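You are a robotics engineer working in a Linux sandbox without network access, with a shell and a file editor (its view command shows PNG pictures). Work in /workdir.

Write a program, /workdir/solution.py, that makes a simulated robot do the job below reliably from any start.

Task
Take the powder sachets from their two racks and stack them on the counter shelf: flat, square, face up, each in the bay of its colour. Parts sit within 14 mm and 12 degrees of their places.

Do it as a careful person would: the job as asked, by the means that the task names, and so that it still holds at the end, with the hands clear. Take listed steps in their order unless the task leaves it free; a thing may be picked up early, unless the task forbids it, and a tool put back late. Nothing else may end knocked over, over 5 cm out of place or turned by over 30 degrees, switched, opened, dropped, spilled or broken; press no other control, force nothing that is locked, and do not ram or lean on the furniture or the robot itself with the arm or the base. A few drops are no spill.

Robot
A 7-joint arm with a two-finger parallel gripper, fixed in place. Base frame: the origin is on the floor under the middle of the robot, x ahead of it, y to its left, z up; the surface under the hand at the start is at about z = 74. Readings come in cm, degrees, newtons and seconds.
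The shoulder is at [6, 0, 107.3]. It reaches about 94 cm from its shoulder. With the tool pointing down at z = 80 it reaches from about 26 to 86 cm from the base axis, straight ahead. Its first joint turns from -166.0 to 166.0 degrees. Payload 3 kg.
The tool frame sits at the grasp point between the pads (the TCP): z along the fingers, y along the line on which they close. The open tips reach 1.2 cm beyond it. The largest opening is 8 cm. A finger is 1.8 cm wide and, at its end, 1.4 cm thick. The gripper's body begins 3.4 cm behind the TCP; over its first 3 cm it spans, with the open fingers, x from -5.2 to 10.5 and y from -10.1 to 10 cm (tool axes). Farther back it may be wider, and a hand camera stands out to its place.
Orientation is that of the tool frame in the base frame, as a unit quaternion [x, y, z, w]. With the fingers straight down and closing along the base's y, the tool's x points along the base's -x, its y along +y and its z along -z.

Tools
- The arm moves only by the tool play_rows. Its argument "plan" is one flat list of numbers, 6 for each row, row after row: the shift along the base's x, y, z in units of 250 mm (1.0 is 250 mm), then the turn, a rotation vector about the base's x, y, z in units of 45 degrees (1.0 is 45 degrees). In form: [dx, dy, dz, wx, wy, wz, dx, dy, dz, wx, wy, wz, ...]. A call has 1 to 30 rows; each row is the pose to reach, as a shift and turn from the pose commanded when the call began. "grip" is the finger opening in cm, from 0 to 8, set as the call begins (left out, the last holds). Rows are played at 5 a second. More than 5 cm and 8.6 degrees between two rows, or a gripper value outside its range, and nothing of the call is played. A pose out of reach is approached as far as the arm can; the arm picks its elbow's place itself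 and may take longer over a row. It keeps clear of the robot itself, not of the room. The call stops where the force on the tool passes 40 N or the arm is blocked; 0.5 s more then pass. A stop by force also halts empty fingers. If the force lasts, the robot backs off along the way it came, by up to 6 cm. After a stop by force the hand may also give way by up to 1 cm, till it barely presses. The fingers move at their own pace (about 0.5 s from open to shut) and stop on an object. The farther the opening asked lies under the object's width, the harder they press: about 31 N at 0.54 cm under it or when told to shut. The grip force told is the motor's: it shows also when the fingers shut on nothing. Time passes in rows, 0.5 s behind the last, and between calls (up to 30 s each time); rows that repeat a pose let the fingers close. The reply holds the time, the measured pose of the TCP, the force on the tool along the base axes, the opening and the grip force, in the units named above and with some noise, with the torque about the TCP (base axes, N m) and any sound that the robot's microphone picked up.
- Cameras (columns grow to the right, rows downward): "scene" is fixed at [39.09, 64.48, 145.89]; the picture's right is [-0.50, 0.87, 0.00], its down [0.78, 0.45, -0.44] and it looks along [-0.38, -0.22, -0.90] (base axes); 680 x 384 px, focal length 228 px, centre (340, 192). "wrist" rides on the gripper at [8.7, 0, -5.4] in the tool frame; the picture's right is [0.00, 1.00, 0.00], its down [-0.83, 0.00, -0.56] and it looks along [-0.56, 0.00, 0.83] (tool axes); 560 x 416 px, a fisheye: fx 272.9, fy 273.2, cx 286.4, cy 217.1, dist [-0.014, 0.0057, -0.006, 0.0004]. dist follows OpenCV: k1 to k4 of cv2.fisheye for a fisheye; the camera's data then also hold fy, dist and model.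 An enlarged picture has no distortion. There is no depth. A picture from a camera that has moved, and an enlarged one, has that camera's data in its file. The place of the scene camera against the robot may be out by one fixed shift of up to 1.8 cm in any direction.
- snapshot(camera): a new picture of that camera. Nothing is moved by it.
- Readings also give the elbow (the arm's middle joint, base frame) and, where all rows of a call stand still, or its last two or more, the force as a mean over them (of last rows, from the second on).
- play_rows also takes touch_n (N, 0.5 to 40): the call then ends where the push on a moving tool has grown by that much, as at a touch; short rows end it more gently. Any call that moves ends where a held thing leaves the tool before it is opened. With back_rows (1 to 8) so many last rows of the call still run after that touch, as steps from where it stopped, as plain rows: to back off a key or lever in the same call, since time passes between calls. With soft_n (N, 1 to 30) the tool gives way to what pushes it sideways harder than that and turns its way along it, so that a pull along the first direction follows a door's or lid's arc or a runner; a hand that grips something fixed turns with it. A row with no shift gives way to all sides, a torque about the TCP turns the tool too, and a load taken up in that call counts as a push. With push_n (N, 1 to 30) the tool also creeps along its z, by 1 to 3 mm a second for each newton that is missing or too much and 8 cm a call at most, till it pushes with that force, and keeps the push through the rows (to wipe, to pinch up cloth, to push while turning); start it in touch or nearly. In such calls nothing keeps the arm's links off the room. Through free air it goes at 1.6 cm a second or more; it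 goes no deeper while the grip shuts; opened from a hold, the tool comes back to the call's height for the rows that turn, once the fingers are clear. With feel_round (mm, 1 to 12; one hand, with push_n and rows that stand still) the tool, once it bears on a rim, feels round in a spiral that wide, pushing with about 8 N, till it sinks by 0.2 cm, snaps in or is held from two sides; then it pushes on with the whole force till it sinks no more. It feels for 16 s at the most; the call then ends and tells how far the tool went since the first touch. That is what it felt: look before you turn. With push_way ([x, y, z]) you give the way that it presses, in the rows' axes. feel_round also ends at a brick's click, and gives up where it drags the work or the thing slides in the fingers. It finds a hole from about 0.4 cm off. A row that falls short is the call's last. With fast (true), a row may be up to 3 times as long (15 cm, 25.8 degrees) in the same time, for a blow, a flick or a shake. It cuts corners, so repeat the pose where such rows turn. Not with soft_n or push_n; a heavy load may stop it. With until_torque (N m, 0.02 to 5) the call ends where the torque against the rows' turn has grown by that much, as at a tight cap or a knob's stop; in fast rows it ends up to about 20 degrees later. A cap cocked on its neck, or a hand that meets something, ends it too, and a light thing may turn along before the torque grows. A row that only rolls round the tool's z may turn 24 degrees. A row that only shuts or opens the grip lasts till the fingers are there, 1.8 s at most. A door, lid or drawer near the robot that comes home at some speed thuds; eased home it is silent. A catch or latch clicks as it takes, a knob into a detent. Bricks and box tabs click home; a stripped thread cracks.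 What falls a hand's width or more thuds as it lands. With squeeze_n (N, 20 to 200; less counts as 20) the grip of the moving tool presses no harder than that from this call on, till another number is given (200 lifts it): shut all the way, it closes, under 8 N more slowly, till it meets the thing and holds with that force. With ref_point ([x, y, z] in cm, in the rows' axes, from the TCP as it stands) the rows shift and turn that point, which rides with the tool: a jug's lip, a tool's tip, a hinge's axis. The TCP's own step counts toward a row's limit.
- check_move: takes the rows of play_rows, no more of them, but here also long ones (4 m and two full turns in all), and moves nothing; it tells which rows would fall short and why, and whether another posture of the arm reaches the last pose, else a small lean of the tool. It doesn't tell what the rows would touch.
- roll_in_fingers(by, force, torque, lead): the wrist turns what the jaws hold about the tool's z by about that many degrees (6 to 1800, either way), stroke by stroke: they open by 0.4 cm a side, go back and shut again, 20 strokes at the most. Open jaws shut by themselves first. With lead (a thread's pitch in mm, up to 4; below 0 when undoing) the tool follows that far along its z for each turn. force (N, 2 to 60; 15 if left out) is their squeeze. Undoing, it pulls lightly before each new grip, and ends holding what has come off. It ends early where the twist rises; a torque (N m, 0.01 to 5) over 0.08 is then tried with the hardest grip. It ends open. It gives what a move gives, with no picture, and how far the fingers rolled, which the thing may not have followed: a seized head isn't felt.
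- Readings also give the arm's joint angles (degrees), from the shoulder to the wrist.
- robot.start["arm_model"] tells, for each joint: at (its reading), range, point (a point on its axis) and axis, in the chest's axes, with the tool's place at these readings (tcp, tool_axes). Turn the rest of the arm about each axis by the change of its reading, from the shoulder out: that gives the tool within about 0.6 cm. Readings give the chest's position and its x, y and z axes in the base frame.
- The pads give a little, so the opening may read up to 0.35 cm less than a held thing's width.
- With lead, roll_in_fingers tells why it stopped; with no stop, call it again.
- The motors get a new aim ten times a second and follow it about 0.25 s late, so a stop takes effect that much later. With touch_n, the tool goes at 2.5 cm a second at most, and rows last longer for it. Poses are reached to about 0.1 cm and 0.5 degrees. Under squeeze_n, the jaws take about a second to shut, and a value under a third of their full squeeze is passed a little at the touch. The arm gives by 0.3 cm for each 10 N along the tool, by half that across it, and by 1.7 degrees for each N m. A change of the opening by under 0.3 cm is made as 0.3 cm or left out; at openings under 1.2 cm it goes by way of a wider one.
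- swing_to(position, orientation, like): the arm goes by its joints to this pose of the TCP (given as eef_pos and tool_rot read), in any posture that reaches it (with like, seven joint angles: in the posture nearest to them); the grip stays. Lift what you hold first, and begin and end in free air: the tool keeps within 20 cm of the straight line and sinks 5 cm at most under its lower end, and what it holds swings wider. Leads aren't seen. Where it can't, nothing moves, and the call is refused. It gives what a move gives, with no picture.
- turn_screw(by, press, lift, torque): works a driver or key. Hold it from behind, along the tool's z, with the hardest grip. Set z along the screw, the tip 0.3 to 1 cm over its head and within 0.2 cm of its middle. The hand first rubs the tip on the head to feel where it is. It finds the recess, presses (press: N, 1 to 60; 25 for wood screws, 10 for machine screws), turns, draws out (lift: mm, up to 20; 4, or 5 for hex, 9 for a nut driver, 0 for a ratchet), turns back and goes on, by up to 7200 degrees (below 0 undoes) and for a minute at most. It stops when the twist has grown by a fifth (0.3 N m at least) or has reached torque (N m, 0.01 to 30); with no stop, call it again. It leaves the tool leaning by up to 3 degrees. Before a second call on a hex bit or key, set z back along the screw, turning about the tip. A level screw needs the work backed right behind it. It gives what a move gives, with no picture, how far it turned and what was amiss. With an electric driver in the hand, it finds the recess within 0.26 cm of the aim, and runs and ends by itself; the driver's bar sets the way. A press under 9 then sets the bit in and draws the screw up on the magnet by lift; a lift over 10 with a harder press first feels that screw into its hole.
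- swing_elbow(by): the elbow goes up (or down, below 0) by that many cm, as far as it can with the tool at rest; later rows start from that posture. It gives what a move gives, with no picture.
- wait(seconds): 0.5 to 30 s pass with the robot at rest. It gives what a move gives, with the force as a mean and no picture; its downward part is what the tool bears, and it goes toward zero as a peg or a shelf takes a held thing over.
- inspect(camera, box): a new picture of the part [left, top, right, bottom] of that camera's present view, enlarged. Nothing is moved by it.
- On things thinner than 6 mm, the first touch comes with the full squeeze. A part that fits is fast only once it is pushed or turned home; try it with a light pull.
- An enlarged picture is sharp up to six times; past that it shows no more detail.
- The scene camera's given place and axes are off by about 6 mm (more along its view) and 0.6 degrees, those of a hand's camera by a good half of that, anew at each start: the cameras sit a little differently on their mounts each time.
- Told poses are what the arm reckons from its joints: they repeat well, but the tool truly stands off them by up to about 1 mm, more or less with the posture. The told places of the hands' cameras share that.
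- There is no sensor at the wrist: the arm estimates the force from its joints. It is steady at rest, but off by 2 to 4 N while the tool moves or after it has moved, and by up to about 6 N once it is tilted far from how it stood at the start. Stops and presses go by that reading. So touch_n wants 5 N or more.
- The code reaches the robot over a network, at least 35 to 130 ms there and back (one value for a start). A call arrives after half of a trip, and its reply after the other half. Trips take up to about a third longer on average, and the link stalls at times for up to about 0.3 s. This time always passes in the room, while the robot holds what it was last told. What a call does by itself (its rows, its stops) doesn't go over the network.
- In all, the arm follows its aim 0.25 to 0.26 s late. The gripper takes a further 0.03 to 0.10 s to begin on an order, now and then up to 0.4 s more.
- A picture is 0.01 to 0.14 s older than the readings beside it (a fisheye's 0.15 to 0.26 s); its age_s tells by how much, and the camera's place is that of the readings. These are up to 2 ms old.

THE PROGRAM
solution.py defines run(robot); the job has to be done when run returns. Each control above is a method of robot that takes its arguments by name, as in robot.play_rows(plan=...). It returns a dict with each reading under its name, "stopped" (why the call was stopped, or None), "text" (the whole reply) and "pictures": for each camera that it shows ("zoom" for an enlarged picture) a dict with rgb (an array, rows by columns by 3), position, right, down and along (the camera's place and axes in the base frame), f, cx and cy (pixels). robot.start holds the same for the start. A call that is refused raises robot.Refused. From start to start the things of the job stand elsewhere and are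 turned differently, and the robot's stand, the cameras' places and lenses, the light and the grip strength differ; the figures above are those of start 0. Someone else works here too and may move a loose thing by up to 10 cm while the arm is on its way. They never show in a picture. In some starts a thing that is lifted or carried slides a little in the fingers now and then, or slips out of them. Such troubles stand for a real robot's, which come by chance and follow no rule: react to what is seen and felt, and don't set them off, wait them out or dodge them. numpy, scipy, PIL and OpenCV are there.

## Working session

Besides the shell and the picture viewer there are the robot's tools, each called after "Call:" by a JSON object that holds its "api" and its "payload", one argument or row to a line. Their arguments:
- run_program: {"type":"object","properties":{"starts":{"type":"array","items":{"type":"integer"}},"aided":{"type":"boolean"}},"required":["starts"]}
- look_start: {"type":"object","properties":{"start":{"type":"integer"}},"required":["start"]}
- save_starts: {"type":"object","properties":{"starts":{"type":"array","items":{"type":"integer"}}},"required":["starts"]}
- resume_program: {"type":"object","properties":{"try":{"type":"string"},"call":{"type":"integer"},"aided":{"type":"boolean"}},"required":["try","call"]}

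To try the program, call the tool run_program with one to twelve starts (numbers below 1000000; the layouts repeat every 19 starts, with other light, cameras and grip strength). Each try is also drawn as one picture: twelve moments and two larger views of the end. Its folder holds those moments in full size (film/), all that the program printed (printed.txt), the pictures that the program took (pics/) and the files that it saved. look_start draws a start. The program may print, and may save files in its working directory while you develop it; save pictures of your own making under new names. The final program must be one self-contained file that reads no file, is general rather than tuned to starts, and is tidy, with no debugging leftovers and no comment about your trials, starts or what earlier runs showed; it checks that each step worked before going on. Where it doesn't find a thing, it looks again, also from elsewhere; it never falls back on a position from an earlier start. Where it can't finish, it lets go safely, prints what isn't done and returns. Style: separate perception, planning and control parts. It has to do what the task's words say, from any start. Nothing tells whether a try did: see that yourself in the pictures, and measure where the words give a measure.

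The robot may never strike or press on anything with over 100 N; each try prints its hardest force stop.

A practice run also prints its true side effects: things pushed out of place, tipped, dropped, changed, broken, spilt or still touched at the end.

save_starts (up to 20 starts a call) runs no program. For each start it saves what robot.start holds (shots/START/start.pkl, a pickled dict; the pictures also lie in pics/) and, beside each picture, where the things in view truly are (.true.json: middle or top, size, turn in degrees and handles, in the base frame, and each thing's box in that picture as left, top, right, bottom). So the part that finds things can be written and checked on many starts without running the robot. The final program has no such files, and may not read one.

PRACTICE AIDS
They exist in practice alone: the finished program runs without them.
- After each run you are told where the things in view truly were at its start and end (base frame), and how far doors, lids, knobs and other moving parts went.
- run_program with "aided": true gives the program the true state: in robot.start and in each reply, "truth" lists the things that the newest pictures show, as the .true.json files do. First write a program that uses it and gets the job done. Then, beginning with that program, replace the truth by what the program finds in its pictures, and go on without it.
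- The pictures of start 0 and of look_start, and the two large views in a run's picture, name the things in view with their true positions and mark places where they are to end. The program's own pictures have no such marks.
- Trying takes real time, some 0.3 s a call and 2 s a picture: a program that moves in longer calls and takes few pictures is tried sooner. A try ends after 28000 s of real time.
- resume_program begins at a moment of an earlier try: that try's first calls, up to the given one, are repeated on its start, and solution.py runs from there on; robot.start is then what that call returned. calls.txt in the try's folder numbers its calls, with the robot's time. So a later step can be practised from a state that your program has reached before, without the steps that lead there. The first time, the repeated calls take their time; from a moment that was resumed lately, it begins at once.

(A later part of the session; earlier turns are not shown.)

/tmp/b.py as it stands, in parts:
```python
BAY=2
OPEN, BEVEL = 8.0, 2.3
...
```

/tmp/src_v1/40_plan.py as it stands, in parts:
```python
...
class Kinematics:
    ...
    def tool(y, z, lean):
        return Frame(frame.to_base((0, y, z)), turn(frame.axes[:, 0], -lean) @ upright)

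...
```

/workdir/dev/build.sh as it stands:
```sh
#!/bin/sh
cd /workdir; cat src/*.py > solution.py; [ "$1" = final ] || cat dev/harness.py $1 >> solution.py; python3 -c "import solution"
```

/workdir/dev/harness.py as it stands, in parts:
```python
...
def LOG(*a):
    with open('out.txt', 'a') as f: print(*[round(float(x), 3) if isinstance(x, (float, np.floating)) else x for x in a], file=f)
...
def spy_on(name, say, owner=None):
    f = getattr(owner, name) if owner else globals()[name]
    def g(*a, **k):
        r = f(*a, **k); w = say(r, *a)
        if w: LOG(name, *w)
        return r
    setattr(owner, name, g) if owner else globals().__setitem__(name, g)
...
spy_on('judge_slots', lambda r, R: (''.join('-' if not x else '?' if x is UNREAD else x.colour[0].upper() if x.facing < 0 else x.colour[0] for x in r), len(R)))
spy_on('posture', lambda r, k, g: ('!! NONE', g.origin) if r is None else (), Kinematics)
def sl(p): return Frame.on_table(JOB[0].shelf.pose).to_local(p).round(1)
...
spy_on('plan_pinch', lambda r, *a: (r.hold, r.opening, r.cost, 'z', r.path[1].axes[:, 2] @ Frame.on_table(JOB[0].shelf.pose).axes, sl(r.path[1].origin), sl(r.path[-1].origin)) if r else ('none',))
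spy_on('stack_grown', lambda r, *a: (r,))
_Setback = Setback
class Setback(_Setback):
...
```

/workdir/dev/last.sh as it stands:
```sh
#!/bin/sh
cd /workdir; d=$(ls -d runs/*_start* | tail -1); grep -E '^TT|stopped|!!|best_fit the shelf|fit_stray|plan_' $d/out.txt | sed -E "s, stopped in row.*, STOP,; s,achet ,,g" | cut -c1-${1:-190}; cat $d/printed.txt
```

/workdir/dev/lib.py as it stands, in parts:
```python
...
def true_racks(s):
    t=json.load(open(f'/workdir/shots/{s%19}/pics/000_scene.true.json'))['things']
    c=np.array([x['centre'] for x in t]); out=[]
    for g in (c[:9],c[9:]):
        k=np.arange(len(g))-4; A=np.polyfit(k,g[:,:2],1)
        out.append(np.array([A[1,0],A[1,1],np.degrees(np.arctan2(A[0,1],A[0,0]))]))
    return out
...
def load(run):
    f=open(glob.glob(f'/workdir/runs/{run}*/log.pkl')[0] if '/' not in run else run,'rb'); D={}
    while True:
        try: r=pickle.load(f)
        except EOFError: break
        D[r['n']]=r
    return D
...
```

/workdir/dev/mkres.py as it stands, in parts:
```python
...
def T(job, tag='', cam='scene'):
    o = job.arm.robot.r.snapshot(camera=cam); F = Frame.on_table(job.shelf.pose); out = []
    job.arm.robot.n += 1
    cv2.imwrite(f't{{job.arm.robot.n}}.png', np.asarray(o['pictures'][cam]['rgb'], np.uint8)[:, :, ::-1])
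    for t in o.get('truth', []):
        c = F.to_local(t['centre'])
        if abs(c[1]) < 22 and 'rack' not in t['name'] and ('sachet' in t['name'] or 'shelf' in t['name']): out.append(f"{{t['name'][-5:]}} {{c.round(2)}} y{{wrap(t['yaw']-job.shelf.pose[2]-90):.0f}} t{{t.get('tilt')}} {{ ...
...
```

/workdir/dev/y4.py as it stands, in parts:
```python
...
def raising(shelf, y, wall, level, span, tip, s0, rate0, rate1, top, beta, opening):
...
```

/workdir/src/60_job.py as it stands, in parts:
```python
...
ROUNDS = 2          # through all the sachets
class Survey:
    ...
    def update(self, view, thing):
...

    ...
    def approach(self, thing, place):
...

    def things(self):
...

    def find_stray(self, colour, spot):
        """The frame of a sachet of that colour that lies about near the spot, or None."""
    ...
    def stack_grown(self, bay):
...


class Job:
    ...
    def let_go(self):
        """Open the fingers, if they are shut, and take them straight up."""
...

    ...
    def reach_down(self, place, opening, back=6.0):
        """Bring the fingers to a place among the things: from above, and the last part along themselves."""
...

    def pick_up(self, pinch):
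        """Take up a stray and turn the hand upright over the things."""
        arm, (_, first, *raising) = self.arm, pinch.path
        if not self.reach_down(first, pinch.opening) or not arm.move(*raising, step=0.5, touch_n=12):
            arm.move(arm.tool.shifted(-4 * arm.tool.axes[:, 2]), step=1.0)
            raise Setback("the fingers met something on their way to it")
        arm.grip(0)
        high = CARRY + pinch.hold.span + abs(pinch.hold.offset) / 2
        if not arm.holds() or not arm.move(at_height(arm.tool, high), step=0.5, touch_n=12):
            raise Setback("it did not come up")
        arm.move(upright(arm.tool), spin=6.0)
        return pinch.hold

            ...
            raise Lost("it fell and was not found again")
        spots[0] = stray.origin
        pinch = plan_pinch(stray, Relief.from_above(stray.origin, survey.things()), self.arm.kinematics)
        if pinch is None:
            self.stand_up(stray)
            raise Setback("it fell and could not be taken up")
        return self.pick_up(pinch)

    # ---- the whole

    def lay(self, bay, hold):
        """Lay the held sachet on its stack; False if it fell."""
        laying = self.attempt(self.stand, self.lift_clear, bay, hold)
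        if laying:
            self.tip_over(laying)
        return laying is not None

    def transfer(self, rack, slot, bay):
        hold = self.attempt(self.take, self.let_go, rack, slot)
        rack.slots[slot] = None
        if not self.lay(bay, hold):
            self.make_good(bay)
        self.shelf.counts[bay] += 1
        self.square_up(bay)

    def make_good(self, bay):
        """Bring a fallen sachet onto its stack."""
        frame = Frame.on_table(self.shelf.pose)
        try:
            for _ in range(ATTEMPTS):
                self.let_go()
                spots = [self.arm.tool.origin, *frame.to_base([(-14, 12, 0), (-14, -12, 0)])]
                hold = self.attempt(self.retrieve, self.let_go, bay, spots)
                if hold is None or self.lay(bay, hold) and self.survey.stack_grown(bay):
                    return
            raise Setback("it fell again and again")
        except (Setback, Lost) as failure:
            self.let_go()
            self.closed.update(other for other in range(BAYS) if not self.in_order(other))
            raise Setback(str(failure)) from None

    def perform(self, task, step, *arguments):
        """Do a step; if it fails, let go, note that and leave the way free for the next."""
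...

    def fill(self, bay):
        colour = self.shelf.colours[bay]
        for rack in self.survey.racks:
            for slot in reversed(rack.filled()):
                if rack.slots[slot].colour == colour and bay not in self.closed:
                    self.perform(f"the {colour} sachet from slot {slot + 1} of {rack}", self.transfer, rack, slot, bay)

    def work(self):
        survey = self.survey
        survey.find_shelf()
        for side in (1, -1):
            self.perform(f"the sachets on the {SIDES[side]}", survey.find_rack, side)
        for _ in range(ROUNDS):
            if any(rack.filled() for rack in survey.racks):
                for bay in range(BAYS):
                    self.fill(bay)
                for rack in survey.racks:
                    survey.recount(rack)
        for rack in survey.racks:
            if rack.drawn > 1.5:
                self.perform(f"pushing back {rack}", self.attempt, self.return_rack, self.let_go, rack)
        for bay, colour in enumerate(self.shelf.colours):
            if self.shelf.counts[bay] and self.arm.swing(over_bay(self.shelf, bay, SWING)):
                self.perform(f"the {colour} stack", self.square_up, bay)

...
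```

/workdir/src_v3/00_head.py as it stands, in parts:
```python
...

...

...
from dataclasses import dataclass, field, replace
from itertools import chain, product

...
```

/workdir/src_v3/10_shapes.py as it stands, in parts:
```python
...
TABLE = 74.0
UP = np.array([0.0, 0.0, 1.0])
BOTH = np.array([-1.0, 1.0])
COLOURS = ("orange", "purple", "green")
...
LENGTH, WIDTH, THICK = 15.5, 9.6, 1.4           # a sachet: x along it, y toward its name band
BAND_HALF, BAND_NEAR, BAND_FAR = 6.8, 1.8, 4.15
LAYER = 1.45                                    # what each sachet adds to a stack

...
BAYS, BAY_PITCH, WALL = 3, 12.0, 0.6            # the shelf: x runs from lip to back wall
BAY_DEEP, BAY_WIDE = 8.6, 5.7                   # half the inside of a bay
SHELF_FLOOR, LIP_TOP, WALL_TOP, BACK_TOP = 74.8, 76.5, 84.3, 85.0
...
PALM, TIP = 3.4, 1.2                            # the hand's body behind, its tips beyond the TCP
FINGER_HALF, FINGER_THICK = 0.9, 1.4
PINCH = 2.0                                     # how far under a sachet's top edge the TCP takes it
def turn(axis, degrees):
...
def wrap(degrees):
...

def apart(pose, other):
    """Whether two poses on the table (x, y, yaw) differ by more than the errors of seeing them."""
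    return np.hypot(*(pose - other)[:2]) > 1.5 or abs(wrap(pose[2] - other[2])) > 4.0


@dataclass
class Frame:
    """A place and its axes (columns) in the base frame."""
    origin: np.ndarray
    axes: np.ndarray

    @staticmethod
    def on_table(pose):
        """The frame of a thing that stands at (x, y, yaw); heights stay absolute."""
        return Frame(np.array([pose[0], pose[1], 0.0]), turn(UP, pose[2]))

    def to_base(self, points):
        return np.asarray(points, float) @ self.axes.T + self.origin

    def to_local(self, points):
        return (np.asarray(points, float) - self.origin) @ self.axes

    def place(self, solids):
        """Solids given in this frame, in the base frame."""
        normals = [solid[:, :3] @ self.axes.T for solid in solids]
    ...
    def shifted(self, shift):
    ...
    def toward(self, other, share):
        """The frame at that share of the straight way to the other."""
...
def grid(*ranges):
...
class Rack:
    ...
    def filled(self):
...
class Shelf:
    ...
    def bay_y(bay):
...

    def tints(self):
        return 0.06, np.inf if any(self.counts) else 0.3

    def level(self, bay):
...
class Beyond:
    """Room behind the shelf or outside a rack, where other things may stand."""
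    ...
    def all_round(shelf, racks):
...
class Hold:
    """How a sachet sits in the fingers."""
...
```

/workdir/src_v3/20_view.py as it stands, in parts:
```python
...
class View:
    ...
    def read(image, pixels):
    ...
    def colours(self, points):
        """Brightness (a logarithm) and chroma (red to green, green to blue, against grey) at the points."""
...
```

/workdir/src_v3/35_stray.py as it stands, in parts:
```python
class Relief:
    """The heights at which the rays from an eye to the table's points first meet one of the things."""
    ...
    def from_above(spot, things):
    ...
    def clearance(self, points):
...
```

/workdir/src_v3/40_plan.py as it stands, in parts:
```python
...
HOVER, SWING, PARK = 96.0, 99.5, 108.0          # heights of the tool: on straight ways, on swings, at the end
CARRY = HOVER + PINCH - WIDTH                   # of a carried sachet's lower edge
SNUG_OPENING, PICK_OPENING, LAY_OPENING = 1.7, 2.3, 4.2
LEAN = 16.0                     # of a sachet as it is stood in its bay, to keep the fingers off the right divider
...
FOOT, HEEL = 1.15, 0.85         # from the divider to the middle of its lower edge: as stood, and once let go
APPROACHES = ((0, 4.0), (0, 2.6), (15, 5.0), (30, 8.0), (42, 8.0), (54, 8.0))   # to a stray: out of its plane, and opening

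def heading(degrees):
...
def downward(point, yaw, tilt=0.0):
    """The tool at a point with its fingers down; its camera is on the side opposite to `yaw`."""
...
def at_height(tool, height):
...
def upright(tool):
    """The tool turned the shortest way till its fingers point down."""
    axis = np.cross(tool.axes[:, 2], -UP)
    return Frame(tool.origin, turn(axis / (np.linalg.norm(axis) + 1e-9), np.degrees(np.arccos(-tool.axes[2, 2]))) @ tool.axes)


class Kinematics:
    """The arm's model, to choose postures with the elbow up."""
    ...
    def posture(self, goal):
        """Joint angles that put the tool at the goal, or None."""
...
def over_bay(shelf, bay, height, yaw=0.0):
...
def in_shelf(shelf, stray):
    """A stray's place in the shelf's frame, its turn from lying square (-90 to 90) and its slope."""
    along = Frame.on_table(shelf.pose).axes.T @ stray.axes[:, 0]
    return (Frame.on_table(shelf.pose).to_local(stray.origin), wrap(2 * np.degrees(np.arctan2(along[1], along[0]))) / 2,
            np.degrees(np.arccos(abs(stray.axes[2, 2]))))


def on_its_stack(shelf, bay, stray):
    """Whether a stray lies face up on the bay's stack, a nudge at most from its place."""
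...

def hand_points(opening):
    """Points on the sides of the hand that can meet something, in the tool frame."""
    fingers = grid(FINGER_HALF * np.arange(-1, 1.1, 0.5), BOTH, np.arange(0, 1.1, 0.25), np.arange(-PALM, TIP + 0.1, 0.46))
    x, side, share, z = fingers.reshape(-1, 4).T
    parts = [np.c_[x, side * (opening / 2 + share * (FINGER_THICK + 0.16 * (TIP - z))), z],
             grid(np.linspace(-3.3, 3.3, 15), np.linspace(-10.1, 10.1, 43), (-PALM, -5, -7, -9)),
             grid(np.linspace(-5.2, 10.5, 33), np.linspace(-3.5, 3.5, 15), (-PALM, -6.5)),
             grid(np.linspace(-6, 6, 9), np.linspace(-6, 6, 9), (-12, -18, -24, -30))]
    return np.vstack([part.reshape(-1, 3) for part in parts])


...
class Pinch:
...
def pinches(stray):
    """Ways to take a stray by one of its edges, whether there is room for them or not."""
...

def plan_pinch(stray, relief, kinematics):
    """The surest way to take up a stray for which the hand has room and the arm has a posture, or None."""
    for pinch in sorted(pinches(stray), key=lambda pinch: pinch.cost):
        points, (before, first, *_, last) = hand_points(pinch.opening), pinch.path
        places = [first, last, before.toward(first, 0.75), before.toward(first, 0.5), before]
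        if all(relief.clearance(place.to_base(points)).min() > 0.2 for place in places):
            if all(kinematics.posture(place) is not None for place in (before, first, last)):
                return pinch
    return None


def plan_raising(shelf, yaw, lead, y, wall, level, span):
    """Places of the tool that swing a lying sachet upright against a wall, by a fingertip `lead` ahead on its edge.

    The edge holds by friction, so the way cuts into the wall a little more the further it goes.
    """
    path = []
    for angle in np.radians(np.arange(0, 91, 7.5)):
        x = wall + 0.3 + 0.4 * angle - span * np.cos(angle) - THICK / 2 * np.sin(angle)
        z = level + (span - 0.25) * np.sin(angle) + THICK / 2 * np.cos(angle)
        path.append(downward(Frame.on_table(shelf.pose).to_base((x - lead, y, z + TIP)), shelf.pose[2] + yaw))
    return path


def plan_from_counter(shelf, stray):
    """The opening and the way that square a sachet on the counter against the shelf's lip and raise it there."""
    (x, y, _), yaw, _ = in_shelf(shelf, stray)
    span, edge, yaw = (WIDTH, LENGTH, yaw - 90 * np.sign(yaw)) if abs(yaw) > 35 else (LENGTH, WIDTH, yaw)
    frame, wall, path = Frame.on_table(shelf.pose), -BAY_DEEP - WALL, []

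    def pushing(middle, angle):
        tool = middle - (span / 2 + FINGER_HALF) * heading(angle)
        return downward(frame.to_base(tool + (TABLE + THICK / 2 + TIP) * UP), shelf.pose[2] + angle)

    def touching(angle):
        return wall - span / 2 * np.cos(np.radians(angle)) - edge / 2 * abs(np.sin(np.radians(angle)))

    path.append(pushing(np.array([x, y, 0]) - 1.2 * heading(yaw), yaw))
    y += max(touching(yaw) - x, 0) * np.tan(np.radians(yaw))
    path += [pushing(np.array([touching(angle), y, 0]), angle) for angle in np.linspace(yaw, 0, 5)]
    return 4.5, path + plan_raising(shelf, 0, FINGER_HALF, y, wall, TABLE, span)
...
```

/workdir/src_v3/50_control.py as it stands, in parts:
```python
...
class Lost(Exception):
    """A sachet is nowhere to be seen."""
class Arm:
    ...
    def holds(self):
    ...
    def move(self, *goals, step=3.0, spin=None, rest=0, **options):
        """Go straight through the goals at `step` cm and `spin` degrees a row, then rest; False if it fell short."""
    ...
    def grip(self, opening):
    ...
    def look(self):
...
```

```bash
cd /workdir; cp -r src src_v4; python3 - <<'EOF'
import re
p='src/10_shapes.py'; s=open(p).read()
s=s.replace("""BAND_HALF, BAND_NEAR, BAND_FAR = 6.8, 1.8, 4.15
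""","""BEVEL = 2.3                                     # over which it thins out toward a short edge
BAND_HALF, BAND_NEAR, BAND_FAR = 6.8, 1.8, 4.15
""")
s=s.replace('''def apart(pose, other):''','''def angle_of(cosine):
    return np.degrees(np.arccos(np.clip(cosine, -1, 1)))


def apart(pose, other):''')
open(p,'w').write(s)

p='src/40_plan.py'; s=open(p).read()
s=s.replace("np.degrees(np.arccos(-tool.axes[2, 2]))","angle_of(-tool.axes[2, 2])").replace("np.degrees(np.arccos(abs(stray.axes[2, 2])))","angle_of(abs(stray.axes[2, 2]))")
a=s.index('def hand_points'); b=s.index('@dataclass\nclass Pinch')
s=s[:a]+'''def finger_points(opening):
    """Points all over the fingers, in the tool frame."""
    points = grid(FINGER_HALF * np.arange(-1, 1.1, 0.5), BOTH, np.arange(0, 1.1, 0.25), np.arange(-PALM, TIP + 0.1, 0.46))
    x, side, share, z = points.reshape(-1, 4).T
    return np.c_[x, side * (opening / 2 + share * (FINGER_THICK + 1.1 * (z < -0.6))), z]


def body_points():
    """Points all over the palm, the camera and the wrist, in the tool frame."""
    parts = [grid(np.linspace(-3.2, 3.2, 15), np.linspace(-10.1, 10.1, 43), (-PALM, -5, -7, -10)),
             grid(np.linspace(-5.2, 11.3, 35), np.linspace(-1.8, 1.8, 9), (-5.7, -8, -10.7)),
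             grid(np.linspace(-6, 6, 9), np.linspace(-6, 6, 9), (-12, -18, -24, -30))]
    return np.vstack([part.reshape(-1, 3) for part in parts])


def feasible(places, points, relief, kinematics):
    """Whether these points of the hand have room, and the arm has a posture, at each of the places."""
    return (all(relief.clearance(place.to_base(points)).min() > 0.2 for place in places)
            and all(kinematics.posture(place) is not None for place in places))


'''+s[b:]
a=s.index('def plan_pinch')
s=s[:a]+'''def plan_pinch(stray, relief, kinematics):
    """The surest way to take up a stray by an edge that stands free, or None."""
    body = body_points()
    for pinch in sorted(pinches(stray), key=lambda pinch: pinch.cost):
        before, first, *_, last = pinch.path
        places = [first, last, before.toward(first, 0.75), before.toward(first, 0.5), before]
        if feasible(places, np.vstack([finger_points(pinch.opening), body]), relief, kinematics):
            return pinch
    return None


class Scoop:
    """A way to take up a stray that lies flat: one pad of the open, leaning tool pushes it against a wall and raises it.

    In a bay that is the back wall, on the counter the shelf's lip.  The edge holds on the pad by friction
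    alone, so the way keeps cutting into the wall, and the light shelf gives by about a centimetre.
    """

    def __init__(self, shelf, stray, side, lean):
        (x, y, _), yaw, _ = in_shelf(shelf, stray)
        self.shelf, self.side, self.lean = shelf, side, lean
        self.wall, self.level, self.span, edge = -BAY_DEEP - WALL, TABLE, LENGTH, WIDTH
        if abs(yaw) > 35:
            self.span, edge, yaw = WIDTH, LENGTH, yaw - 90 * np.sign(yaw)
        if x > -BAY_DEEP:
            bay = int(np.clip(np.rint(1 - y / BAY_PITCH), 0, BAYS - 1))
            self.wall, self.level, self.y = BAY_DEEP, shelf.level(bay), shelf.bay_y(bay)
            self.first, self.sink = min(15.0, lean), -0.8
            low, high = self.level + 0.05, max(self.level + 0.25, LIP_TOP + 0.55)
        else:
            self.y = y + max(self.touching(edge, yaw) - x, 0) * np.tan(np.radians(yaw))
            self.first, self.sink = 11.0, 0.15
            low, high = TABLE + 0.3, TABLE + 0.5
        middles = [(np.array([x, y, 0]) - 1.5 * heading(yaw), yaw)]
        middles += [(np.array([self.touching(edge, angle), self.y, 0]), angle) for angle in np.linspace(yaw, 0, 5)]
        self.pushing = [self.pad(middle - self.span / 2 * heading(angle) + high * UP, self.first, angle) for middle, angle in middles]
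        self.pushing.append(self.pad((self.wall - self.span, self.y, low), self.first))
        self.raising = [self.bearing(slope, self.level + THICK / 2 - low) for slope in np.r_[0:16:2.5, 20:66 - lean:5]]
        self.raising.append(self.in_line())
        face = np.sign(stray.axes[2, 2] * self.raising[-1].axes[:, 1] @ heading(shelf.pose[2]))
        self.hold = Hold(face, self.span, PINCH - 0.3)

    def touching(self, edge, yaw):
        """The x of the sachet's middle as it meets the wall at that angle."""
        return self.wall - self.span / 2 * np.cos(np.radians(yaw)) - edge / 2 * abs(np.sin(np.radians(yaw)))

    def leaning(self, lean, yaw=0.0):
        """The axes of the tool as it leans away from the wall, and its directions toward the wall and to the wrist."""
        leaning = turn(UP, self.shelf.pose[2] + yaw) @ turn((0, 1, 0), -lean)
        return leaning @ downward(UP, 90 * self.side).axes, leaning[:, 0], leaning[:, 2]

    def pad(self, point, lean, yaw=0.0, depth=0.0):
        """The tool with the near finger's pad at a point in the shelf's frame, `depth` from its tip."""
        axes, ahead, back = self.leaning(lean, yaw)
        return Frame(Frame.on_table(self.shelf.pose).to_base(point) + WIDE_OPENING / 2 * ahead + (TIP - depth) * back, axes)

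    def bearing(self, slope, depth):
        """The tool as it bears the near edge; once the sachet is steep, that edge slides up the pad."""
        sin, cos = np.sin(np.radians(slope)), np.cos(np.radians(slope))
        x = self.wall + np.interp(slope, (0, 10, 45), (0.2, 0.75, 1.7)) - self.span * cos
        z = self.level + self.span * sin + max(THICK / 2 - BEVEL * sin, self.sink)
        return self.pad((x, self.y, z), np.interp(slope, (7, 20), (self.first, self.lean)),
                        depth=np.interp(slope + self.lean, (58, 75), (depth, 2.5)))

    def in_line(self):
        axes, _, back = self.leaning(self.lean)
        foot = Frame.on_table(self.shelf.pose).to_base((self.wall + 1.0, self.y, self.level + self.sink))
        return Frame(foot + (self.span - PINCH) * back, axes)


def plan_scoop(shelf, stray, relief, kinematics):
    """The way to take up a stray that lies flat on a stack or before the shelf, or None."""
    (_, y, z), _, slope = in_shelf(shelf, stray)
    for lean, side in product((20.0, 15.0, 11.0), BOTH):
        scoop = Scoop(shelf, stray, side, lean)
        if slope > 15 or abs(y) > 1.5 * BAY_PITCH or z > scoop.level + 2.5 or scoop.level == SHELF_FLOOR:
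            return None
        if feasible([scoop.pushing[0], scoop.pushing[-1], *scoop.raising[7::3], scoop.raising[-1]], body_points(), relief, kinematics):
            return scoop
    return None


def astride_wall(pose, bay):
    """The tool ready to pinch the top of the back wall of a shelf that stands at this pose."""
    return downward(Frame.on_table(pose).to_base((BAY_DEEP + WALL / 2, Shelf.bay_y(bay), BACK_TOP + 0.5)), pose[2] + 90)


'''
s=s.replace("SNUG_OPENING, PICK_OPENING, LAY_OPENING = 1.7, 2.3, 4.2","SNUG_OPENING, PICK_OPENING, LAY_OPENING, WIDE_OPENING = 1.7, 2.3, 4.2, 8.0")
open(p,'w').write(s)

p='src/60_job.py'; s=open(p).read()
a=s.index('    def pick_up(self'); b=s.index('    # ---- the whole')
s=s[:a]+'''    def lift_stray(self, hold):
        """Shut the fingers on a stray's edge, lift it over the things and turn the hand upright."""
        arm = self.arm
        arm.grip(0)
        high = CARRY + hold.span + abs(hold.offset) / 2
        if not arm.holds() or not arm.move(at_height(arm.tool, high), step=0.5, touch_n=12):
            raise Setback("it did not come up")
        arm.move(upright(arm.tool), spin=6.0)
        return hold

    def pinch_up(self, pinch):
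        arm, (_, first, *raising) = self.arm, pinch.path
        if not self.reach_down(first, pinch.opening) or not arm.move(*raising, step=0.5, touch_n=12):
            arm.move(arm.tool.shifted(-4 * arm.tool.axes[:, 2]), step=1.0)
            raise Setback("the fingers met something on their way to it")
        return self.lift_stray(pinch.hold)

    def scoop_up(self, scoop):
        arm, (first, *pushing) = self.arm, scoop.pushing
        if not self.reach_down(first, WIDE_OPENING) or not arm.move(*pushing, step=0.4, spin=2.0, touch_n=12):
            raise Setback("the fingers met something on their way to it")
        arm.move(*scoop.raising, step=0.8)
        return self.lift_stray(scoop.hold)

    def draw_back(self, home, slack):
        """Draw the shelf back by its rear wall, if scoops have shoved it farther than the slack from its home."""
        arm, shelf = self.arm, self.shelf
        for bay in (0, BAYS - 1):
            goal = astride_wall(home, bay)
            if np.linalg.norm(goal.origin - astride_wall(shelf.pose, bay).origin) > slack:
                self.survey.approach(shelf, over_bay(shelf, bay, SWING, 90))
                if self.reach_down(astride_wall(shelf.pose, bay), PICK_OPENING):
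                    arm.grip(0)
                    arm.move(goal, step=0.3, touch_n=20)
                self.let_go()
                self.survey.update(arm.look(), shelf)

    def retrieve(self, bay, spots, home):
        """Take up again a fallen sachet, looking round each of the spots; None if it lies on its stack already."""
        shelf, survey = self.shelf, self.survey
        self.draw_back(home, 2.5)
        stray = next(filter(None, (survey.find_stray(shelf.colours[bay], spot) for spot in spots)), None)
        if (stray is None or on_its_stack(shelf, bay, stray)) and survey.stack_grown(bay):
            return None
        if stray is None:
            raise Lost("it fell and was not found again")
        spots[0] = stray.origin
        relief = Relief.from_above(stray.origin, survey.things())
        if pinch := plan_pinch(stray, relief, self.arm.kinematics):
            return self.pinch_up(pinch)
        if scoop := plan_scoop(shelf, stray, relief, self.arm.kinematics):
            return self.scoop_up(scoop)
        raise Lost("it fell and lies where the fingers can't get at it")

'''+s[b:]
s=s.replace('''        if not self.lay(bay, hold):
            self.make_good(bay)''','''        if not (hold and self.lay(bay, hold)):
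            self.make_good(bay)''')
s=s.replace('''        frame = Frame.on_table(self.shelf.pose)
        try:''','''        home = self.shelf.pose
        try:''').replace("*frame.to_base([(-14, 12, 0), (-14, -12, 0)])]","*Frame.on_table(home).to_base([(-14, 12, 0), (-14, -12, 0)])]").replace("self.let_go, bay, spots)","self.let_go, bay, spots, home)")
s=s.replace('''                    return
            raise Setback("it fell again and again")''','''                    return self.draw_back(home, 1.5)
            raise Setback("it fell again and again")''')
a=s.index('    def fill(self'); b=s.index('    def work(self')
s=s[:a]+'''    def fill(self, bay, most=None):
        """Bring the bay its sachets, or so many of them, from the nearer rack first."""
        colour = self.shelf.colours[bay]
        racks = sorted(self.survey.racks, key=lambda rack: -rack.side * self.shelf.bay_y(bay))
        places = [(rack, slot) for rack in racks for slot in reversed(rack.filled()) if rack.slots[slot].colour == colour]
        for rack, slot in places[:most]:
            if bay not in self.closed:
                self.perform(f"the {colour} sachet from slot {slot + 1} of {rack}", self.transfer, rack, slot, bay)

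'''+s[b:]
s=s.replace('''        for _ in range(ROUNDS):
            if any''','''        # A sachet that falls on another can be scooped up; on a bay's bare floor it lies sunk behind the lip.
        for bay in (0, BAYS - 1, *range(1, BAYS - 1)):
            self.fill(bay, most=1)
        for _ in range(ROUNDS):
            if any''')
open(p,'w').write(s)

p='dev/harness.py'; s=open(p).read()
s=s.replace("spy_on('stack_grown'","spy_on('plan_scoop', lambda r, *a: (r.hold, r.side, r.lean, sl(r.pushing[0].origin), sl(r.raising[0].origin)) if r else ('none',))\nspy_on('stack_grown'")
open(p,'w').write(s)
EOF
cat > dev/y11.py <<'EOF'
class Job(Job):
    def lift_stray(s, hold):
        T(s, 'raised'); r = super().lift_stray(hold); T(s, 'lifted'); return r
    def tip_over(s, laying):
        T(s, 'stood'); super().tip_over(laying); T(s, 'tipped')
def experiment(job):
    job.perform('d', job.make_good, BAY); LOG('TT result', job.setbacks)
    job.shelf.counts[BAY] += 1
    job.perform('e', job.square_up, BAY); T(job, f'{job.setbacks}')
EOF
(echo BAY=0; cat dev/y11.py) > /tmp/b.py; python3 dev/mkres.py 022_start3 83 /tmp/b.py; cat dev/res.sh
```

```text
#!/bin/sh
# rescue digest
for d in /workdir/runs/$1_start${2:-*}; do echo "== $d"; awk '/^DROP/{on=1} /^RESULT/{print; on=0} on' $d/out.txt | grep -E '^(DROP|RESULT|fit_stray|plan_pinch|stack_grown|!!|posture|stood)|   !!' | cut -c1-170; done
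```

Call:
{"api": "resume_program", "payload": {
  "try": "022_start3",
  "call": 83,
  "aided": true
}}

```text
start 3: the program ran to its end; ended at 194 s after 38 calls; force stops 0; side effects: none; picture: runs/040_start3/film.png
truly, at the start (base frame, cm): washing powder sachet middle [4.7, 50.7, 79.3], turned 135.0 degrees; washing powder sachet middle [6.4, 53.7, 79.3], turned 135.0 degrees; washing powder sachet middle [8.2, 56.7, 79.3], turned 135.0 degrees; washing powder sachet middle [9.9, 59.8, 79.3], turned 135.0 degrees; washing powder sachet middle [11.7, 62.8, 79.3], turned 135.0 degrees; washing powder sachet middle [13.4, 65.9, 79.3], turned 135.0 degrees; washing powder sachet middle [15.1, 68.9, 79.3], turned 135.0 degrees; washing powder sachet middle [16.9, 71.9, 79.3], turned 135.0 degrees; washing powder sachet middle [18.6, 75.0, 79.3], turned 135.0 degrees; washing powder sachet middle [48.8, 3.2, 79.3], turned 135.0 degrees; washing powder sachet middle [51.1, 5.8, 79.3], turned 135.0 degrees; washing powder sachet middle [53.4, 8.4, 79.3], turned 135.0 degrees; washing powder sachet middle [55.7, 11.0, 79.3], turned 135.0 degrees; washing powder sachet middle [58.1, 13.6, 79.3], turned 135.0 degrees; washing powder sachet middle [60.4, 16.2, 79.3], turned 135.0 degrees; washing powder sachet middle [62.7, 18.8, 79.3], turned 135.0 degrees
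truly, at the end (base frame, cm): washing powder sachet middle [19.8, 27.1, 74.7], turned 148.0 degrees; washing powder sachet middle [6.4, 53.7, 79.3], turned 108.0 degrees; washing powder sachet middle [8.2, 56.7, 79.3], turned 140.0 degrees; washing powder sachet middle [9.9, 59.8, 79.3], turned -180.0 degrees; washing powder sachet middle [26.1, 47.5, 77.0], turned -45.0 degrees; washing powder sachet middle [13.4, 65.8, 79.3], turned -164.0 degrees; washing powder sachet middle [25.4, 47.2, 75.5], turned -45.0 degrees; washing powder sachet middle [16.9, 71.9, 79.3], turned -143.0 degrees; washing powder sachet middle [18.6, 75.0, 79.3], turned -143.0 degrees; washing powder sachet middle [48.8, 3.2, 79.3], turned 135.0 degrees; washing powder sachet middle [51.1, 5.8, 79.3], turned 135.0 degrees; washing powder sachet middle [53.4, 8.4, 79.3], turned 135.0 degrees; washing powder sachet middle [55.7, 11.0, 79.3], turned 135.0 degrees; washing powder sachet middle [58.1, 13.6, 79.3], turned 135.0 degrees; washing powder sachet middle [60.4, 16.2, 79.3], turned 135.0 degrees; washing powder sachet middle [62.7, 18.8, 79.3], turned 135.0 degrees
```

```bash
cd /workdir; dev/last.sh 260 | grep -v best_fit
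```

```text
fit_stray 4 0.175 [19.68 27.16 74.47] [-18.51   1.3   74.47] 11.489 3.936 down
fit_stray 4 0.263 [19.71 27.07 74.51] [-18.51   1.15  74.51] 12.348 0.615 down
plan_pinch none
posture !! NONE [16.72 22.39 76.44]
posture !! NONE [16.72 22.39 76.44]
posture !! NONE [16.72 22.39 76.44]
posture !! NONE [16.72 22.39 76.44]
posture !! NONE [16.72 22.39 76.44]
posture !! NONE [16.72 22.39 76.44]
plan_scoop none
!! SETBACK it fell and lies where the fingers can't get at it
TT result {'d': Setback("it fell and lies where the fingers can't get at it")}
TT {'d': Setback("it fell and lies where the fingers can't get at it")} [  0.   12.  101.5] F [ 1.5  3.  -1. ] [-18.46   1.19  74.7 ] y13 t180 [74.0, 75.4] | [ 0.44 11.12 77.  ] y180 t0 [76.2, 77.7] | [-0.26 11.4  75.5 ] y180 t0 [74.8, 76.2]
```

```bash
cd /workdir; cat > dev/k2.py <<'EOF'
exec(open('/workdir/dev/lib.py').read())
S=pickle.load(open('/workdir/dev/shelves.pkl','rb'))
for s in range(19):
    st=pickle.load(open(f'/workdir/shots/{s}/start.pkl','rb')); K=Kinematics(st)
    pose=np.array(S[s]); sh=Shelf(pose,list(COLOURS),[1,1,1]); F=Frame.on_table(pose)
    racks=[Rack(p,1-2*i) for i,p in enumerate(true_racks(s))]
    things=[sh,*racks,*Beyond.all_round(sh,racks)]; R=Relief.from_above(F.to_base((0,0,0)),things)
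    out=[]
    for y in (0,8,-8):
        p=plan_scoop(sh,Frame(F.to_base((-14.6,y,74.7)),F.axes@turn(UP,90)),R,K); out.append(p and (p.lean,p.side))
    for k in (1,3,6):
        sh.counts=[k]*3; R=Relief.from_above(F.to_base((0,0,0)),things)
        for y in (12,0,-12):
            p=plan_scoop(sh,Frame(F.to_base((-1,y,sh.level(0)+.7)),F.axes),R,K); out.append(p and int(p.lean))
    print(s,F.to_local(K.shoulder)[:2].round(),out)
EOF
python3 dev/k2.py 2>&1 | sed 's/np.float64//g'
```

```text
0 [-53.   7.] [(20.0, (-1.0)), (20.0, (-1.0)), (20.0, (-1.0)), 20, 20, 20, 20, 20, 20, 20, 20, 20]
1 [-47.  -8.] [(15.0, (1.0)), (20.0, (-1.0)), None, 20, 20, 20, 20, 20, 20, 20, 20, 20]
2 [-52.   6.] [(20.0, (-1.0)), (20.0, (-1.0)), (20.0, (-1.0)), 20, 20, 20, 20, 20, 20, 20, 20, 20]
3 [-47.  -8.] [(15.0, (1.0)), (20.0, (-1.0)), None, 20, 20, 20, 20, 20, 20, 20, 20, 20]
4 [-46.  -4.] [None, (15.0, (-1.0)), None, 20, 20, 20, 20, 20, 20, 20, 20, 20]
5 [-63.  -3.] [(20.0, (-1.0)), (20.0, (-1.0)), (20.0, (-1.0)), 20, 20, 20, 20, 20, 20, 20, 20, 20]
6 [-47.   7.] [None, None, (20.0, (-1.0)), 20, 20, 20, 20, 20, 20, 20, 20, 20]
7 [-58.   2.] [(20.0, (-1.0)), (20.0, (-1.0)), (20.0, (-1.0)), 20, 20, 20, 20, 20, 20, 20, 20, 20]
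8 [-53.  -3.] [(20.0, (-1.0)), (20.0, (-1.0)), (20.0, (-1.0)), 20, 20, 20, 20, 20, 20, 20, 20, 20]
9 [-62.  -8.] [(20.0, (-1.0)), (20.0, (-1.0)), (20.0, (-1.0)), 20, 20, 20, 20, 20, 20, 20, 20, 20]
10 [-58.  -8.] [(20.0, (-1.0)), (20.0, (-1.0)), (20.0, (-1.0)), 20, 20, 20, 20, 20, 20, 20, 20, 20]
11 [-52.  17.] [(20.0, (-1.0)), (20.0, (-1.0)), (20.0, (-1.0)), 20, 20, 20, 20, 20, 20, 20, 20, 20]
12 [-41.  -9.] [None, None, None, 20, 20, 20, 20, 20, 20, 20, 20, 20]
13 [-57.  -8.] [(20.0, (-1.0)), (20.0, (-1.0)), (20.0, (-1.0)), 20, 20, 20, 20, 20, 20, 20, 20, 20]
14 [-52.   2.] [(20.0, (-1.0)), (20.0, (-1.0)), (20.0, (-1.0)), 20, 20, 20, 20, 20, 20, 20, 20, 20]
15 [-52.  -3.] [(20.0, (-1.0)), (20.0, (-1.0)), (20.0, (-1.0)), 20, 20, 20, 20, 20, 20, 20, 20, 20]
16 [-52.   2.] [(20.0, (-1.0)), (20.0, (-1.0)), (20.0, (-1.0)), 20, 20, 20, 20, 20, 20, 20, 20, 20]
17 [-48.   2.] [None, (15.0, (1.0)), (15.0, (-1.0)), 20, 20, 20, 20, 20, 20, 20, 20, 20]
18 [-53.   2.] [(20.0, (-1.0)), (20.0, (-1.0)), (20.0, (-1.0)), 20, 20, 20, 20, 20, 20, 20, 20, 20]
```

```bash
cd /workdir; python3 - <<'EOF'
p='src/40_plan.py'; s=open(p).read()
a=s.index('def feasible('); b=s.index('@dataclass\nclass Pinch')
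s=s[:a]+'''def feasible(places, points, relief, kinematics):
    """Whether these points of the hand have room at each of the places, and the arm gets from one to the next."""
    if any(relief.clearance(place.to_base(points)).min() < 0.2 for place in places):
        return False
    postures = list(takewhile(lambda posture: posture is not None, map(kinematics.posture, places)))
    return len(postures) == len(places) and np.abs(np.diff(postures, axis=0)).max() < 150


'''+s[b:]
s=s.replace('''        self.wall, self.level, self.span, edge = -BAY_DEEP - WALL, TABLE, LENGTH, WIDTH
        if abs(yaw) > 35:
            self.span, edge, yaw = WIDTH, LENGTH, yaw - 90 * np.sign(yaw)
        if x > -BAY_DEEP:
            bay = int(np.clip(np.rint(1 - y / BAY_PITCH), 0, BAYS - 1))
            self.wall, self.level, self.y = BAY_DEEP, shelf.level(bay), shelf.bay_y(bay)
            self.first, self.sink = min(15.0, lean), -0.8
            low, high = self.level + 0.05, max(self.level + 0.25, LIP_TOP + 0.55)
        else:
            self.y = y + max(self.touching(edge, yaw) - x, 0) * np.tan(np.radians(yaw))
            self.first, self.sink = 11.0, 0.15
            low, high = TABLE + 0.3, TABLE + 0.5
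''','''        if x > -BAY_DEEP:
            bay = shelf.bay_at(y)
            self.wall, self.level, self.y, self.span, edge = BAY_DEEP, shelf.level(bay), shelf.bay_y(bay), LENGTH, WIDTH
            self.first, self.sink = 15.0, -0.8
            low, high = self.level + 0.05, max(self.level + 0.25, LIP_TOP + 0.55)
        else:
            self.wall, self.level, self.y, self.span, edge = -BAY_DEEP - WALL, TABLE, y, WIDTH, LENGTH
            self.first, self.sink, yaw = 11.0, 0.15, wrap(2 * (yaw - 90)) / 2
            low, high = TABLE + 0.3, TABLE + 0.5
''')
a=s.index('def plan_scoop'); b=s.index('def astride_wall')
s=s[:a]+'''def plan_scoop(shelf, stray, relief, kinematics):
    """The way to take up a stray that lies flat, lengthwise on a stack or crosswise at the lip, or None."""
    (x, y, z), yaw, slope = in_shelf(shelf, stray)
    bay = shelf.bay_at(y)
    on_stack = x > -BAY_DEEP and abs(yaw) < 35 and shelf.counts[bay] and z < shelf.level(bay) + 2.5
    at_lip = abs(x - AT_LIP) < 2 and abs(yaw) > 78 and z < TABLE + 1.5
    if slope > 15 or abs(y) > 1.4 * BAY_PITCH or not (on_stack or at_lip):
        return None
    for lean, side in product((20.0, 15.0), BOTH):
        scoop = Scoop(shelf, stray, side, lean)
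        if feasible([scoop.pushing[0], *scoop.raising[::4], scoop.raising[-1]], body_points(), relief, kinematics):
            return scoop
    return None


def plan_drag(shelf, stray, relief, kinematics):
    """Places of the tool, pressing on a stray on the counter, that drag it to where it can be scooped up; or None."""
    (x, y, z), yaw, slope = in_shelf(shelf, stray)
    if x > -BAY_DEEP or slope > 25 or z > TABLE + 4:
        return None
    frame, crosswise, clear = Frame.on_table(shelf.pose), 90 * np.sign(yaw), AT_LIP - 4.0
    for goal in (0, 7, -7, 13, -13):
        there = Frame(frame.to_base((AT_LIP, goal, TABLE + THICK / 2)), turn(UP, shelf.pose[2] + 90))
        if not plan_scoop(shelf, there, relief, kinematics):
            continue
        poses = ((x, y, yaw), (min(x, clear), y, yaw), (clear, goal, crosswise), (AT_LIP, goal, crosswise))
        for grasp in (90, -90, 0, 180):
            path = [downward(frame.to_base((*at, z + THICK / 2 + TIP)), shelf.pose[2] + angle + grasp) for *at, angle in poses]
            if feasible(path, body_points(), relief, kinematics):
                return path
    return None


'''+s[b:]
s=s.replace("APPROACHES = (","AT_LIP = -BAY_DEEP - WALL - WIDTH / 2 - 0.6     # in the shelf's frame: of a sachet that lies crosswise before it\nAPPROACHES = (")
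open(p,'w').write(s)
p='src/00_head.py'; s=open(p).read()
s=s.replace("import chain, product","import chain, product, takewhile"); open(p,'w').write(s)
p='src/10_shapes.py'; s=open(p).read()
s=s.replace('''    def tints(self):
        return 0.06''','''    @staticmethod
    def bay_at(y):
        return int(np.clip(np.rint(1 - y / BAY_PITCH), 0, BAYS - 1))

    def tints(self):
        return 0.06'''); open(p,'w').write(s)
p='src/60_job.py'; s=open(p).read()
s=s.replace('''    def draw_back(self''','''    def drag(self, path):
        """Press the fingertips on a stray and slide it over the counter."""
        arm, (first, *way) = self.arm, path
        self.reach_down(first.shifted(-UP), LAY_OPENING)
        arm.move(*(at_height(place, arm.tool.origin[2]) for place in way), step=0.5, spin=4.0, push_n=7)

    def draw_back(self''')
s=s.replace('''        raise Lost("it fell and lies where''','''        if path := plan_drag(shelf, stray, relief, self.arm.kinematics):
            self.drag(path)
            raise Setback("it fell and could not be brought to the shelf's lip")
        raise Lost("it fell and lies where''')
open(p,'w').write(s)
p='dev/harness.py'; s=open(p).read()
s=s.replace("spy_on('stack_grown'","spy_on('plan_drag', lambda r, *a: [sl(p.origin) for p in r] if r else ('none',))\nspy_on('stack_grown'").replace("spy_on('posture'","#spy_on('posture'")
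open(p,'w').write(s)
EOF
(echo BAY=0; cat dev/y11.py) > /tmp/b.py; python3 dev/mkres.py 022_start3 83 /tmp/b.py
```

```text
(no output)
```

Call:
{"api": "resume_program", "payload": {
  "try": "022_start3",
  "call": 83,
  "aided": true
}}

```text
start 3: the program ran to its end; ended at 402 s after 126 calls; force stops 2, the hardest at 51 N; side effects: none; picture: runs/041_start3/film.png
truly, at the start (base frame, cm): washing powder sachet middle [4.7, 50.7, 79.3], turned 135.0 degrees; washing powder sachet middle [6.4, 53.7, 79.3], turned 135.0 degrees; washing powder sachet middle [8.2, 56.7, 79.3], turned 135.0 degrees; washing powder sachet middle [9.9, 59.8, 79.3], turned 135.0 degrees; washing powder sachet middle [11.7, 62.8, 79.3], turned 135.0 degrees; washing powder sachet middle [13.4, 65.9, 79.3], turned 135.0 degrees; washing powder sachet middle [15.1, 68.9, 79.3], turned 135.0 degrees; washing powder sachet middle [16.9, 71.9, 79.3], turned 135.0 degrees; washing powder sachet middle [18.6, 75.0, 79.3], turned 135.0 degrees; washing powder sachet middle [48.8, 3.2, 79.3], turned 135.0 degrees; washing powder sachet middle [51.1, 5.8, 79.3], turned 135.0 degrees; washing powder sachet middle [53.4, 8.4, 79.3], turned 135.0 degrees; washing powder sachet middle [55.7, 11.0, 79.3], turned 135.0 degrees; washing powder sachet middle [58.1, 13.6, 79.3], turned 135.0 degrees; washing powder sachet middle [60.4, 16.2, 79.3], turned 135.0 degrees; washing powder sachet middle [62.7, 18.8, 79.3], turned 135.0 degrees
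truly, at the end (base frame, cm): washing powder sachet middle [23.1, 29.0, 74.7], turned -142.0 degrees; washing powder sachet middle [6.4, 53.7, 79.3], turned 108.0 degrees; washing powder sachet middle [8.2, 56.7, 79.3], turned 140.0 degrees; washing powder sachet middle [9.9, 59.8, 79.3], turned -180.0 degrees; washing powder sachet middle [26.1, 47.6, 77.0], turned -45.0 degrees; washing powder sachet middle [13.4, 65.8, 79.3], turned -164.0 degrees; washing powder sachet middle [25.4, 47.3, 75.5], turned -45.0 degrees; washing powder sachet middle [16.9, 71.9, 79.3], turned -143.0 degrees; washing powder sachet middle [18.6, 75.0, 79.3], turned -143.0 degrees; washing powder sachet middle [48.8, 3.2, 79.3], turned 135.0 degrees; washing powder sachet middle [51.1, 5.8, 79.3], turned 135.0 degrees; washing powder sachet middle [53.4, 8.4, 79.3], turned 135.0 degrees; washing powder sachet middle [55.7, 11.0, 79.3], turned 135.0 degrees; washing powder sachet middle [58.1, 13.6, 79.3], turned 135.0 degrees; washing powder sachet middle [60.4, 16.2, 79.3], turned 135.0 degrees; washing powder sachet middle [62.7, 18.8, 79.3], turned 135.0 degrees
```

```bash
cd /workdir; dev/last.sh 220 | grep -v best_fit
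```

```text
fit_stray 4 0.179 [19.71 27.21 74.55] [-18.45   1.31  74.55] 11.172 3.254 down
fit_stray 4 0.267 [19.7  27.04 74.52] [-18.55   1.15  74.52] 12.841 1.217 down
plan_pinch none
plan_scoop none
plan_scoop Hold(face=np.float64(-1.0), span=9.6, depth=1.7, offset=0.0) 1.0 15.0 [-17.2   0.   76.4] [-14.8  -0.   76.2]
plan_drag [-18.5   1.1  76.4] [-18.6   1.1  76.4] [-18.6  -0.   76.4] [-14.6   0.   76.4]
   #111 play_ 192.2 [19.75, 27.1, 76.62] F [-0.6, 1.3, 0.3] g 4.23 0.1 q [63, 14, -1, 170, -3, -3, -82] STOP
   #112 play_ 197.1 [20.3, 26.11, 76.58] F [0.2, 1.0, 3.3] g 4.23 0.7 q [58, 14, -7, 168, -40, -3, -130] STOP
!! SETBACK it fell and could not be brought to the shelf's lip
fit_stray 4 0.264 [19.87 26.39 74.42] [-18.89   0.53  74.42] 71.647 2.8 down
plan_pinch none
plan_scoop none
plan_scoop Hold(face=np.float64(-1.0), span=9.6, depth=1.7, offset=0.0) 1.0 15.0 [-17.2   0.   76.4] [-14.8   0.   76.2]
plan_drag [-18.9   0.5  76.3] [-18.9   0.5  76.3] [-18.6  -0.   76.3] [-14.6  -0.   76.3]
   #129 play_ 240.7 [19.9, 26.43, 76.63] F [-2.2, 1.2, 0.1] g 4.23 0.1 q [72, 14, 3, 166, 50, -1, -182] STOP
!! SETBACK it fell and could not be brought to the shelf's lip
fit_stray 4 0.274 [23.   28.99 74.59] [-14.94   0.15  74.59] 82.261 0.716 down
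plan_pinch none
plan_scoop Hold(face=np.float64(1.0), span=9.6, depth=1.7, offset=0.0) 1.0 15.0 [-17.5   0.5  76.4] [-14.8   0.1  76.2]
!! SETBACK the hand did not get to it
fit_stray 4 0.267 [23.14 29.   74.59] [-14.8    0.04  74.59] 82.261 0.349 down
plan_pinch none
plan_scoop Hold(face=np.float64(1.0), span=9.6, depth=1.7, offset=0.0) 1.0 15.0 [-17.4   0.4  76.4] [-14.8   0.   76.2]
!! SETBACK the hand did not get to it
fit_stray 4 0.275 [23.01 29.02 74.52] [-14.89   0.17  74.52] 82.267 0.858 down
plan_pinch none
plan_scoop Hold(face=np.float64(1.0), span=9.6, depth=1.7, offset=0.0) 1.0 15.0 [-17.5   0.5  76.4] [-14.8   0.2  76.2]
!! SETBACK the hand did not get to it
fit_stray 4 0.273 [23.16 29.02 74.47] [-14.77   0.03  74.47] 82.371 0.502 down
plan_pinch none
plan_scoop Hold(face=np.float64(1.0), span=9.6, depth=1.7, offset=0.0) 1.0 15.0 [-17.3   0.4  76.4] [-14.8   0.   76.2]
!! SETBACK the hand did not get to it
!! SETBACK the hand did not get to it
TT result {'d': Setback('the hand did not get to it')}
TT {'d': Setback('the hand did not get to it')} [ -0.   12.  101.5] F [ 0.7  0.7 -1.7] [-14.87   0.15  74.7 ] y83 t180 [74.0, 75.4] | [ 0.4  11.19 77.  ] y-180 t0 [76.2, 77.7] | [-0.31 11.48 75.5 ] y-180 t0 [74.8, 76.2]
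```

```bash
cd /workdir; grep -vE 'best_fit|pic$' runs/041_start3/out.txt | sed -n '14,42p' | cut -c1-230; grep -n -i 'stop' runs/041_start3/calls.txt | head; python3 - <<'EOF'
import pickle
st=pickle.load(open('/workdir/shots/3/start.pkl','rb')); print(st['arm_model']['range'])
EOF
```

```text
plan_drag [-18.5   1.1  76.4] [-18.6   1.1  76.4] [-18.6  -0.   76.4] [-14.6   0.   76.4]
   #108 swing 179.5 [19.7, 27.07, 99.47] F [1.3, 1.7, -2.1] g 2.31 0.0 q [63, -40, 0, 167, 0, 53, -85] 
   #109 play_ 186.1 [19.69, 27.03, 84.86] F [-2.0, 0.1, -1.7] g 4.23 0.0 q [63, -10, 1, 174, 0, 17, -85] 
   #110 play_ 188.1 [19.7, 27.04, 81.4] F [-1.3, 2.8, -1.3] g 4.23 0.0 q [62, 0, 1, 172, -1, 8, -84] 
   #111 play_ 192.2 [19.75, 27.1, 76.62] F [-0.6, 1.3, 0.3] g 4.23 0.1 q [63, 14, -1, 170, -3, -3, -82] stopped in row 19: the force on the tool passed its limit at 51 N (the stops so far: 1, the hardest at 51 N
   #112 play_ 197.1 [20.3, 26.11, 76.58] F [0.2, 1.0, 3.3] g 4.23 0.7 q [58, 14, -7, 168, -40, -3, -130] stopped in row 22: the force on the tool passed its limit at 47 N (the stops so far: 2, the hardest at 51 N
!! SETBACK it fell and could not be brought to the shelf's lip
   #113 play_ 200.3 [20.3, 26.22, 96.01] F [0.0, 0.7, -1.5] g 4.23 0.2 q [38, -40, 28, 170, 24, 49, -176]  stops so far: 2, the hardest at 51 N
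   #114 swing 207.8 [16.87, 29.9, 102.96] F [0.2, 1.0, -2.7] g 4.23 0.1 q [64, -40, 6, 162, 4, 58, 111]  stops so far: 2, the hardest at 51 N
   #115 play_ 208.6 [16.86, 29.9, 102.96] F [0.2, 1.0, -2.8] g 4.23 0.0 q [64, -40, 6, 162, 4, 58, 111]  stops so far: 2, the hardest at 51 N
      T owder sachet [19.9, 26.4, 74.7] -154.0 180 [74.0, 75.4]
   #117 swing 211.2 [16.88, 24.21, 102.99] F [-0.3, 2.8, -1.4] g 4.23 0.0 q [87, -57, -21, 168, -19, 68, 37]  stops so far: 2, the hardest at 51 N
   #118 play_ 211.9 [16.88, 24.21, 103.0] F [-0.4, 2.5, -1.5] g 4.23 0.1 q [87, -57, -21, 168, -19, 68, 37]  stops so far: 2, the hardest at 51 N
   #120 swing 215.5 [22.53, 24.24, 103.05] F [0.3, 2.3, -1.8] g 4.23 0.0 q [56, -46, 0, 165, 0, 61, -79]  stops so far: 2, the hardest at 51 N
   #121 play_ 216.3 [22.53, 24.24, 103.05] F [0.4, 2.4, -1.8] g 4.23 0.1 q [56, -46, 0, 165, 0, 61, -79]  stops so far: 2, the hardest at 51 N
   #123 swing 219.1 [22.54, 29.9, 103.03] F [-0.3, 1.0, 0.2] g 4.23 0.1 q [62, -35, -1, 158, -1, 57, -164]  stops so far: 2, the hardest at 51 N
   #124 play_ 219.9 [22.55, 29.89, 103.05] F [-0.1, 1.1, 0.3] g 4.23 0.0 q [62, -35, -1, 158, -1, 57, -163]  stops so far: 2, the hardest at 51 N
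fit_stray 4 0.264 [19.87 26.39 74.42] [-18.89   0.53  74.42] 71.647 2.8 down
plan_pinch none
plan_scoop none
plan_scoop Hold(face=np.float64(-1.0), span=9.6, depth=1.7, offset=0.0) 1.0 15.0 [-17.2   0.   76.4] [-14.8   0.   76.2]
plan_drag [-18.9   0.5  76.3] [-18.9   0.5  76.3] [-18.6  -0.   76.3] [-14.6  -0.   76.3]
   #126 swing 227.9 [19.86, 26.41, 99.53] F [0.0, 2.4, -1.2] g 4.23 0.1 q [63, -42, -1, 168, -1, 53, -144]  stops so far: 2, the hardest at 51 N
   #127 play_ 234.5 [19.9, 26.35, 84.71] F [-0.1, 2.0, -1.7] g 4.23 0.1 q [87, -12, -32, 174, -21, 17, -131]  stops so far: 2, the hardest at 51 N
   #128 play_ 236.4 [19.85, 26.37, 81.33] F [-1.1, -1.3, 0.4] g 4.23 0.1 q [97, -1, -36, 173, -2, 7, -143]  stops so far: 2, the hardest at 51 N
   #129 play_ 240.7 [19.9, 26.43, 76.63] F [-2.2, 1.2, 0.1] g 4.23 0.1 q [72, 14, 3, 166, 50, -1, -182] stopped in row 18: the force on the tool changed by as much as was ask stops so far: 2, the hardest at 51 N
   #130 play_ 244.2 [23.18, 28.92, 76.56] F [-3.9, -2.8, 6.6] g 4.2 0.1 q [73, 16, -5, 162, 36, 2, -193]  stops so far: 2, the hardest at 51 N
!! SETBACK it fell and could not be brought to the shelf's lip
   #131 play_ 247.4 [23.26, 28.99, 95.8] F [-0.2, 0.7, -2.2] g 4.23 0.1 q [84, -30, -28, 164, -20, 45, -151]  stops so far: 2, the hardest at 51 N
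[[-164.0, 164.0], [-99.0, 99.0], [-164.0, 164.0], [6.0, 174.0], [-164.0, 164.0], [-33.0, 179.0], [-209.0, 119.0]]
```

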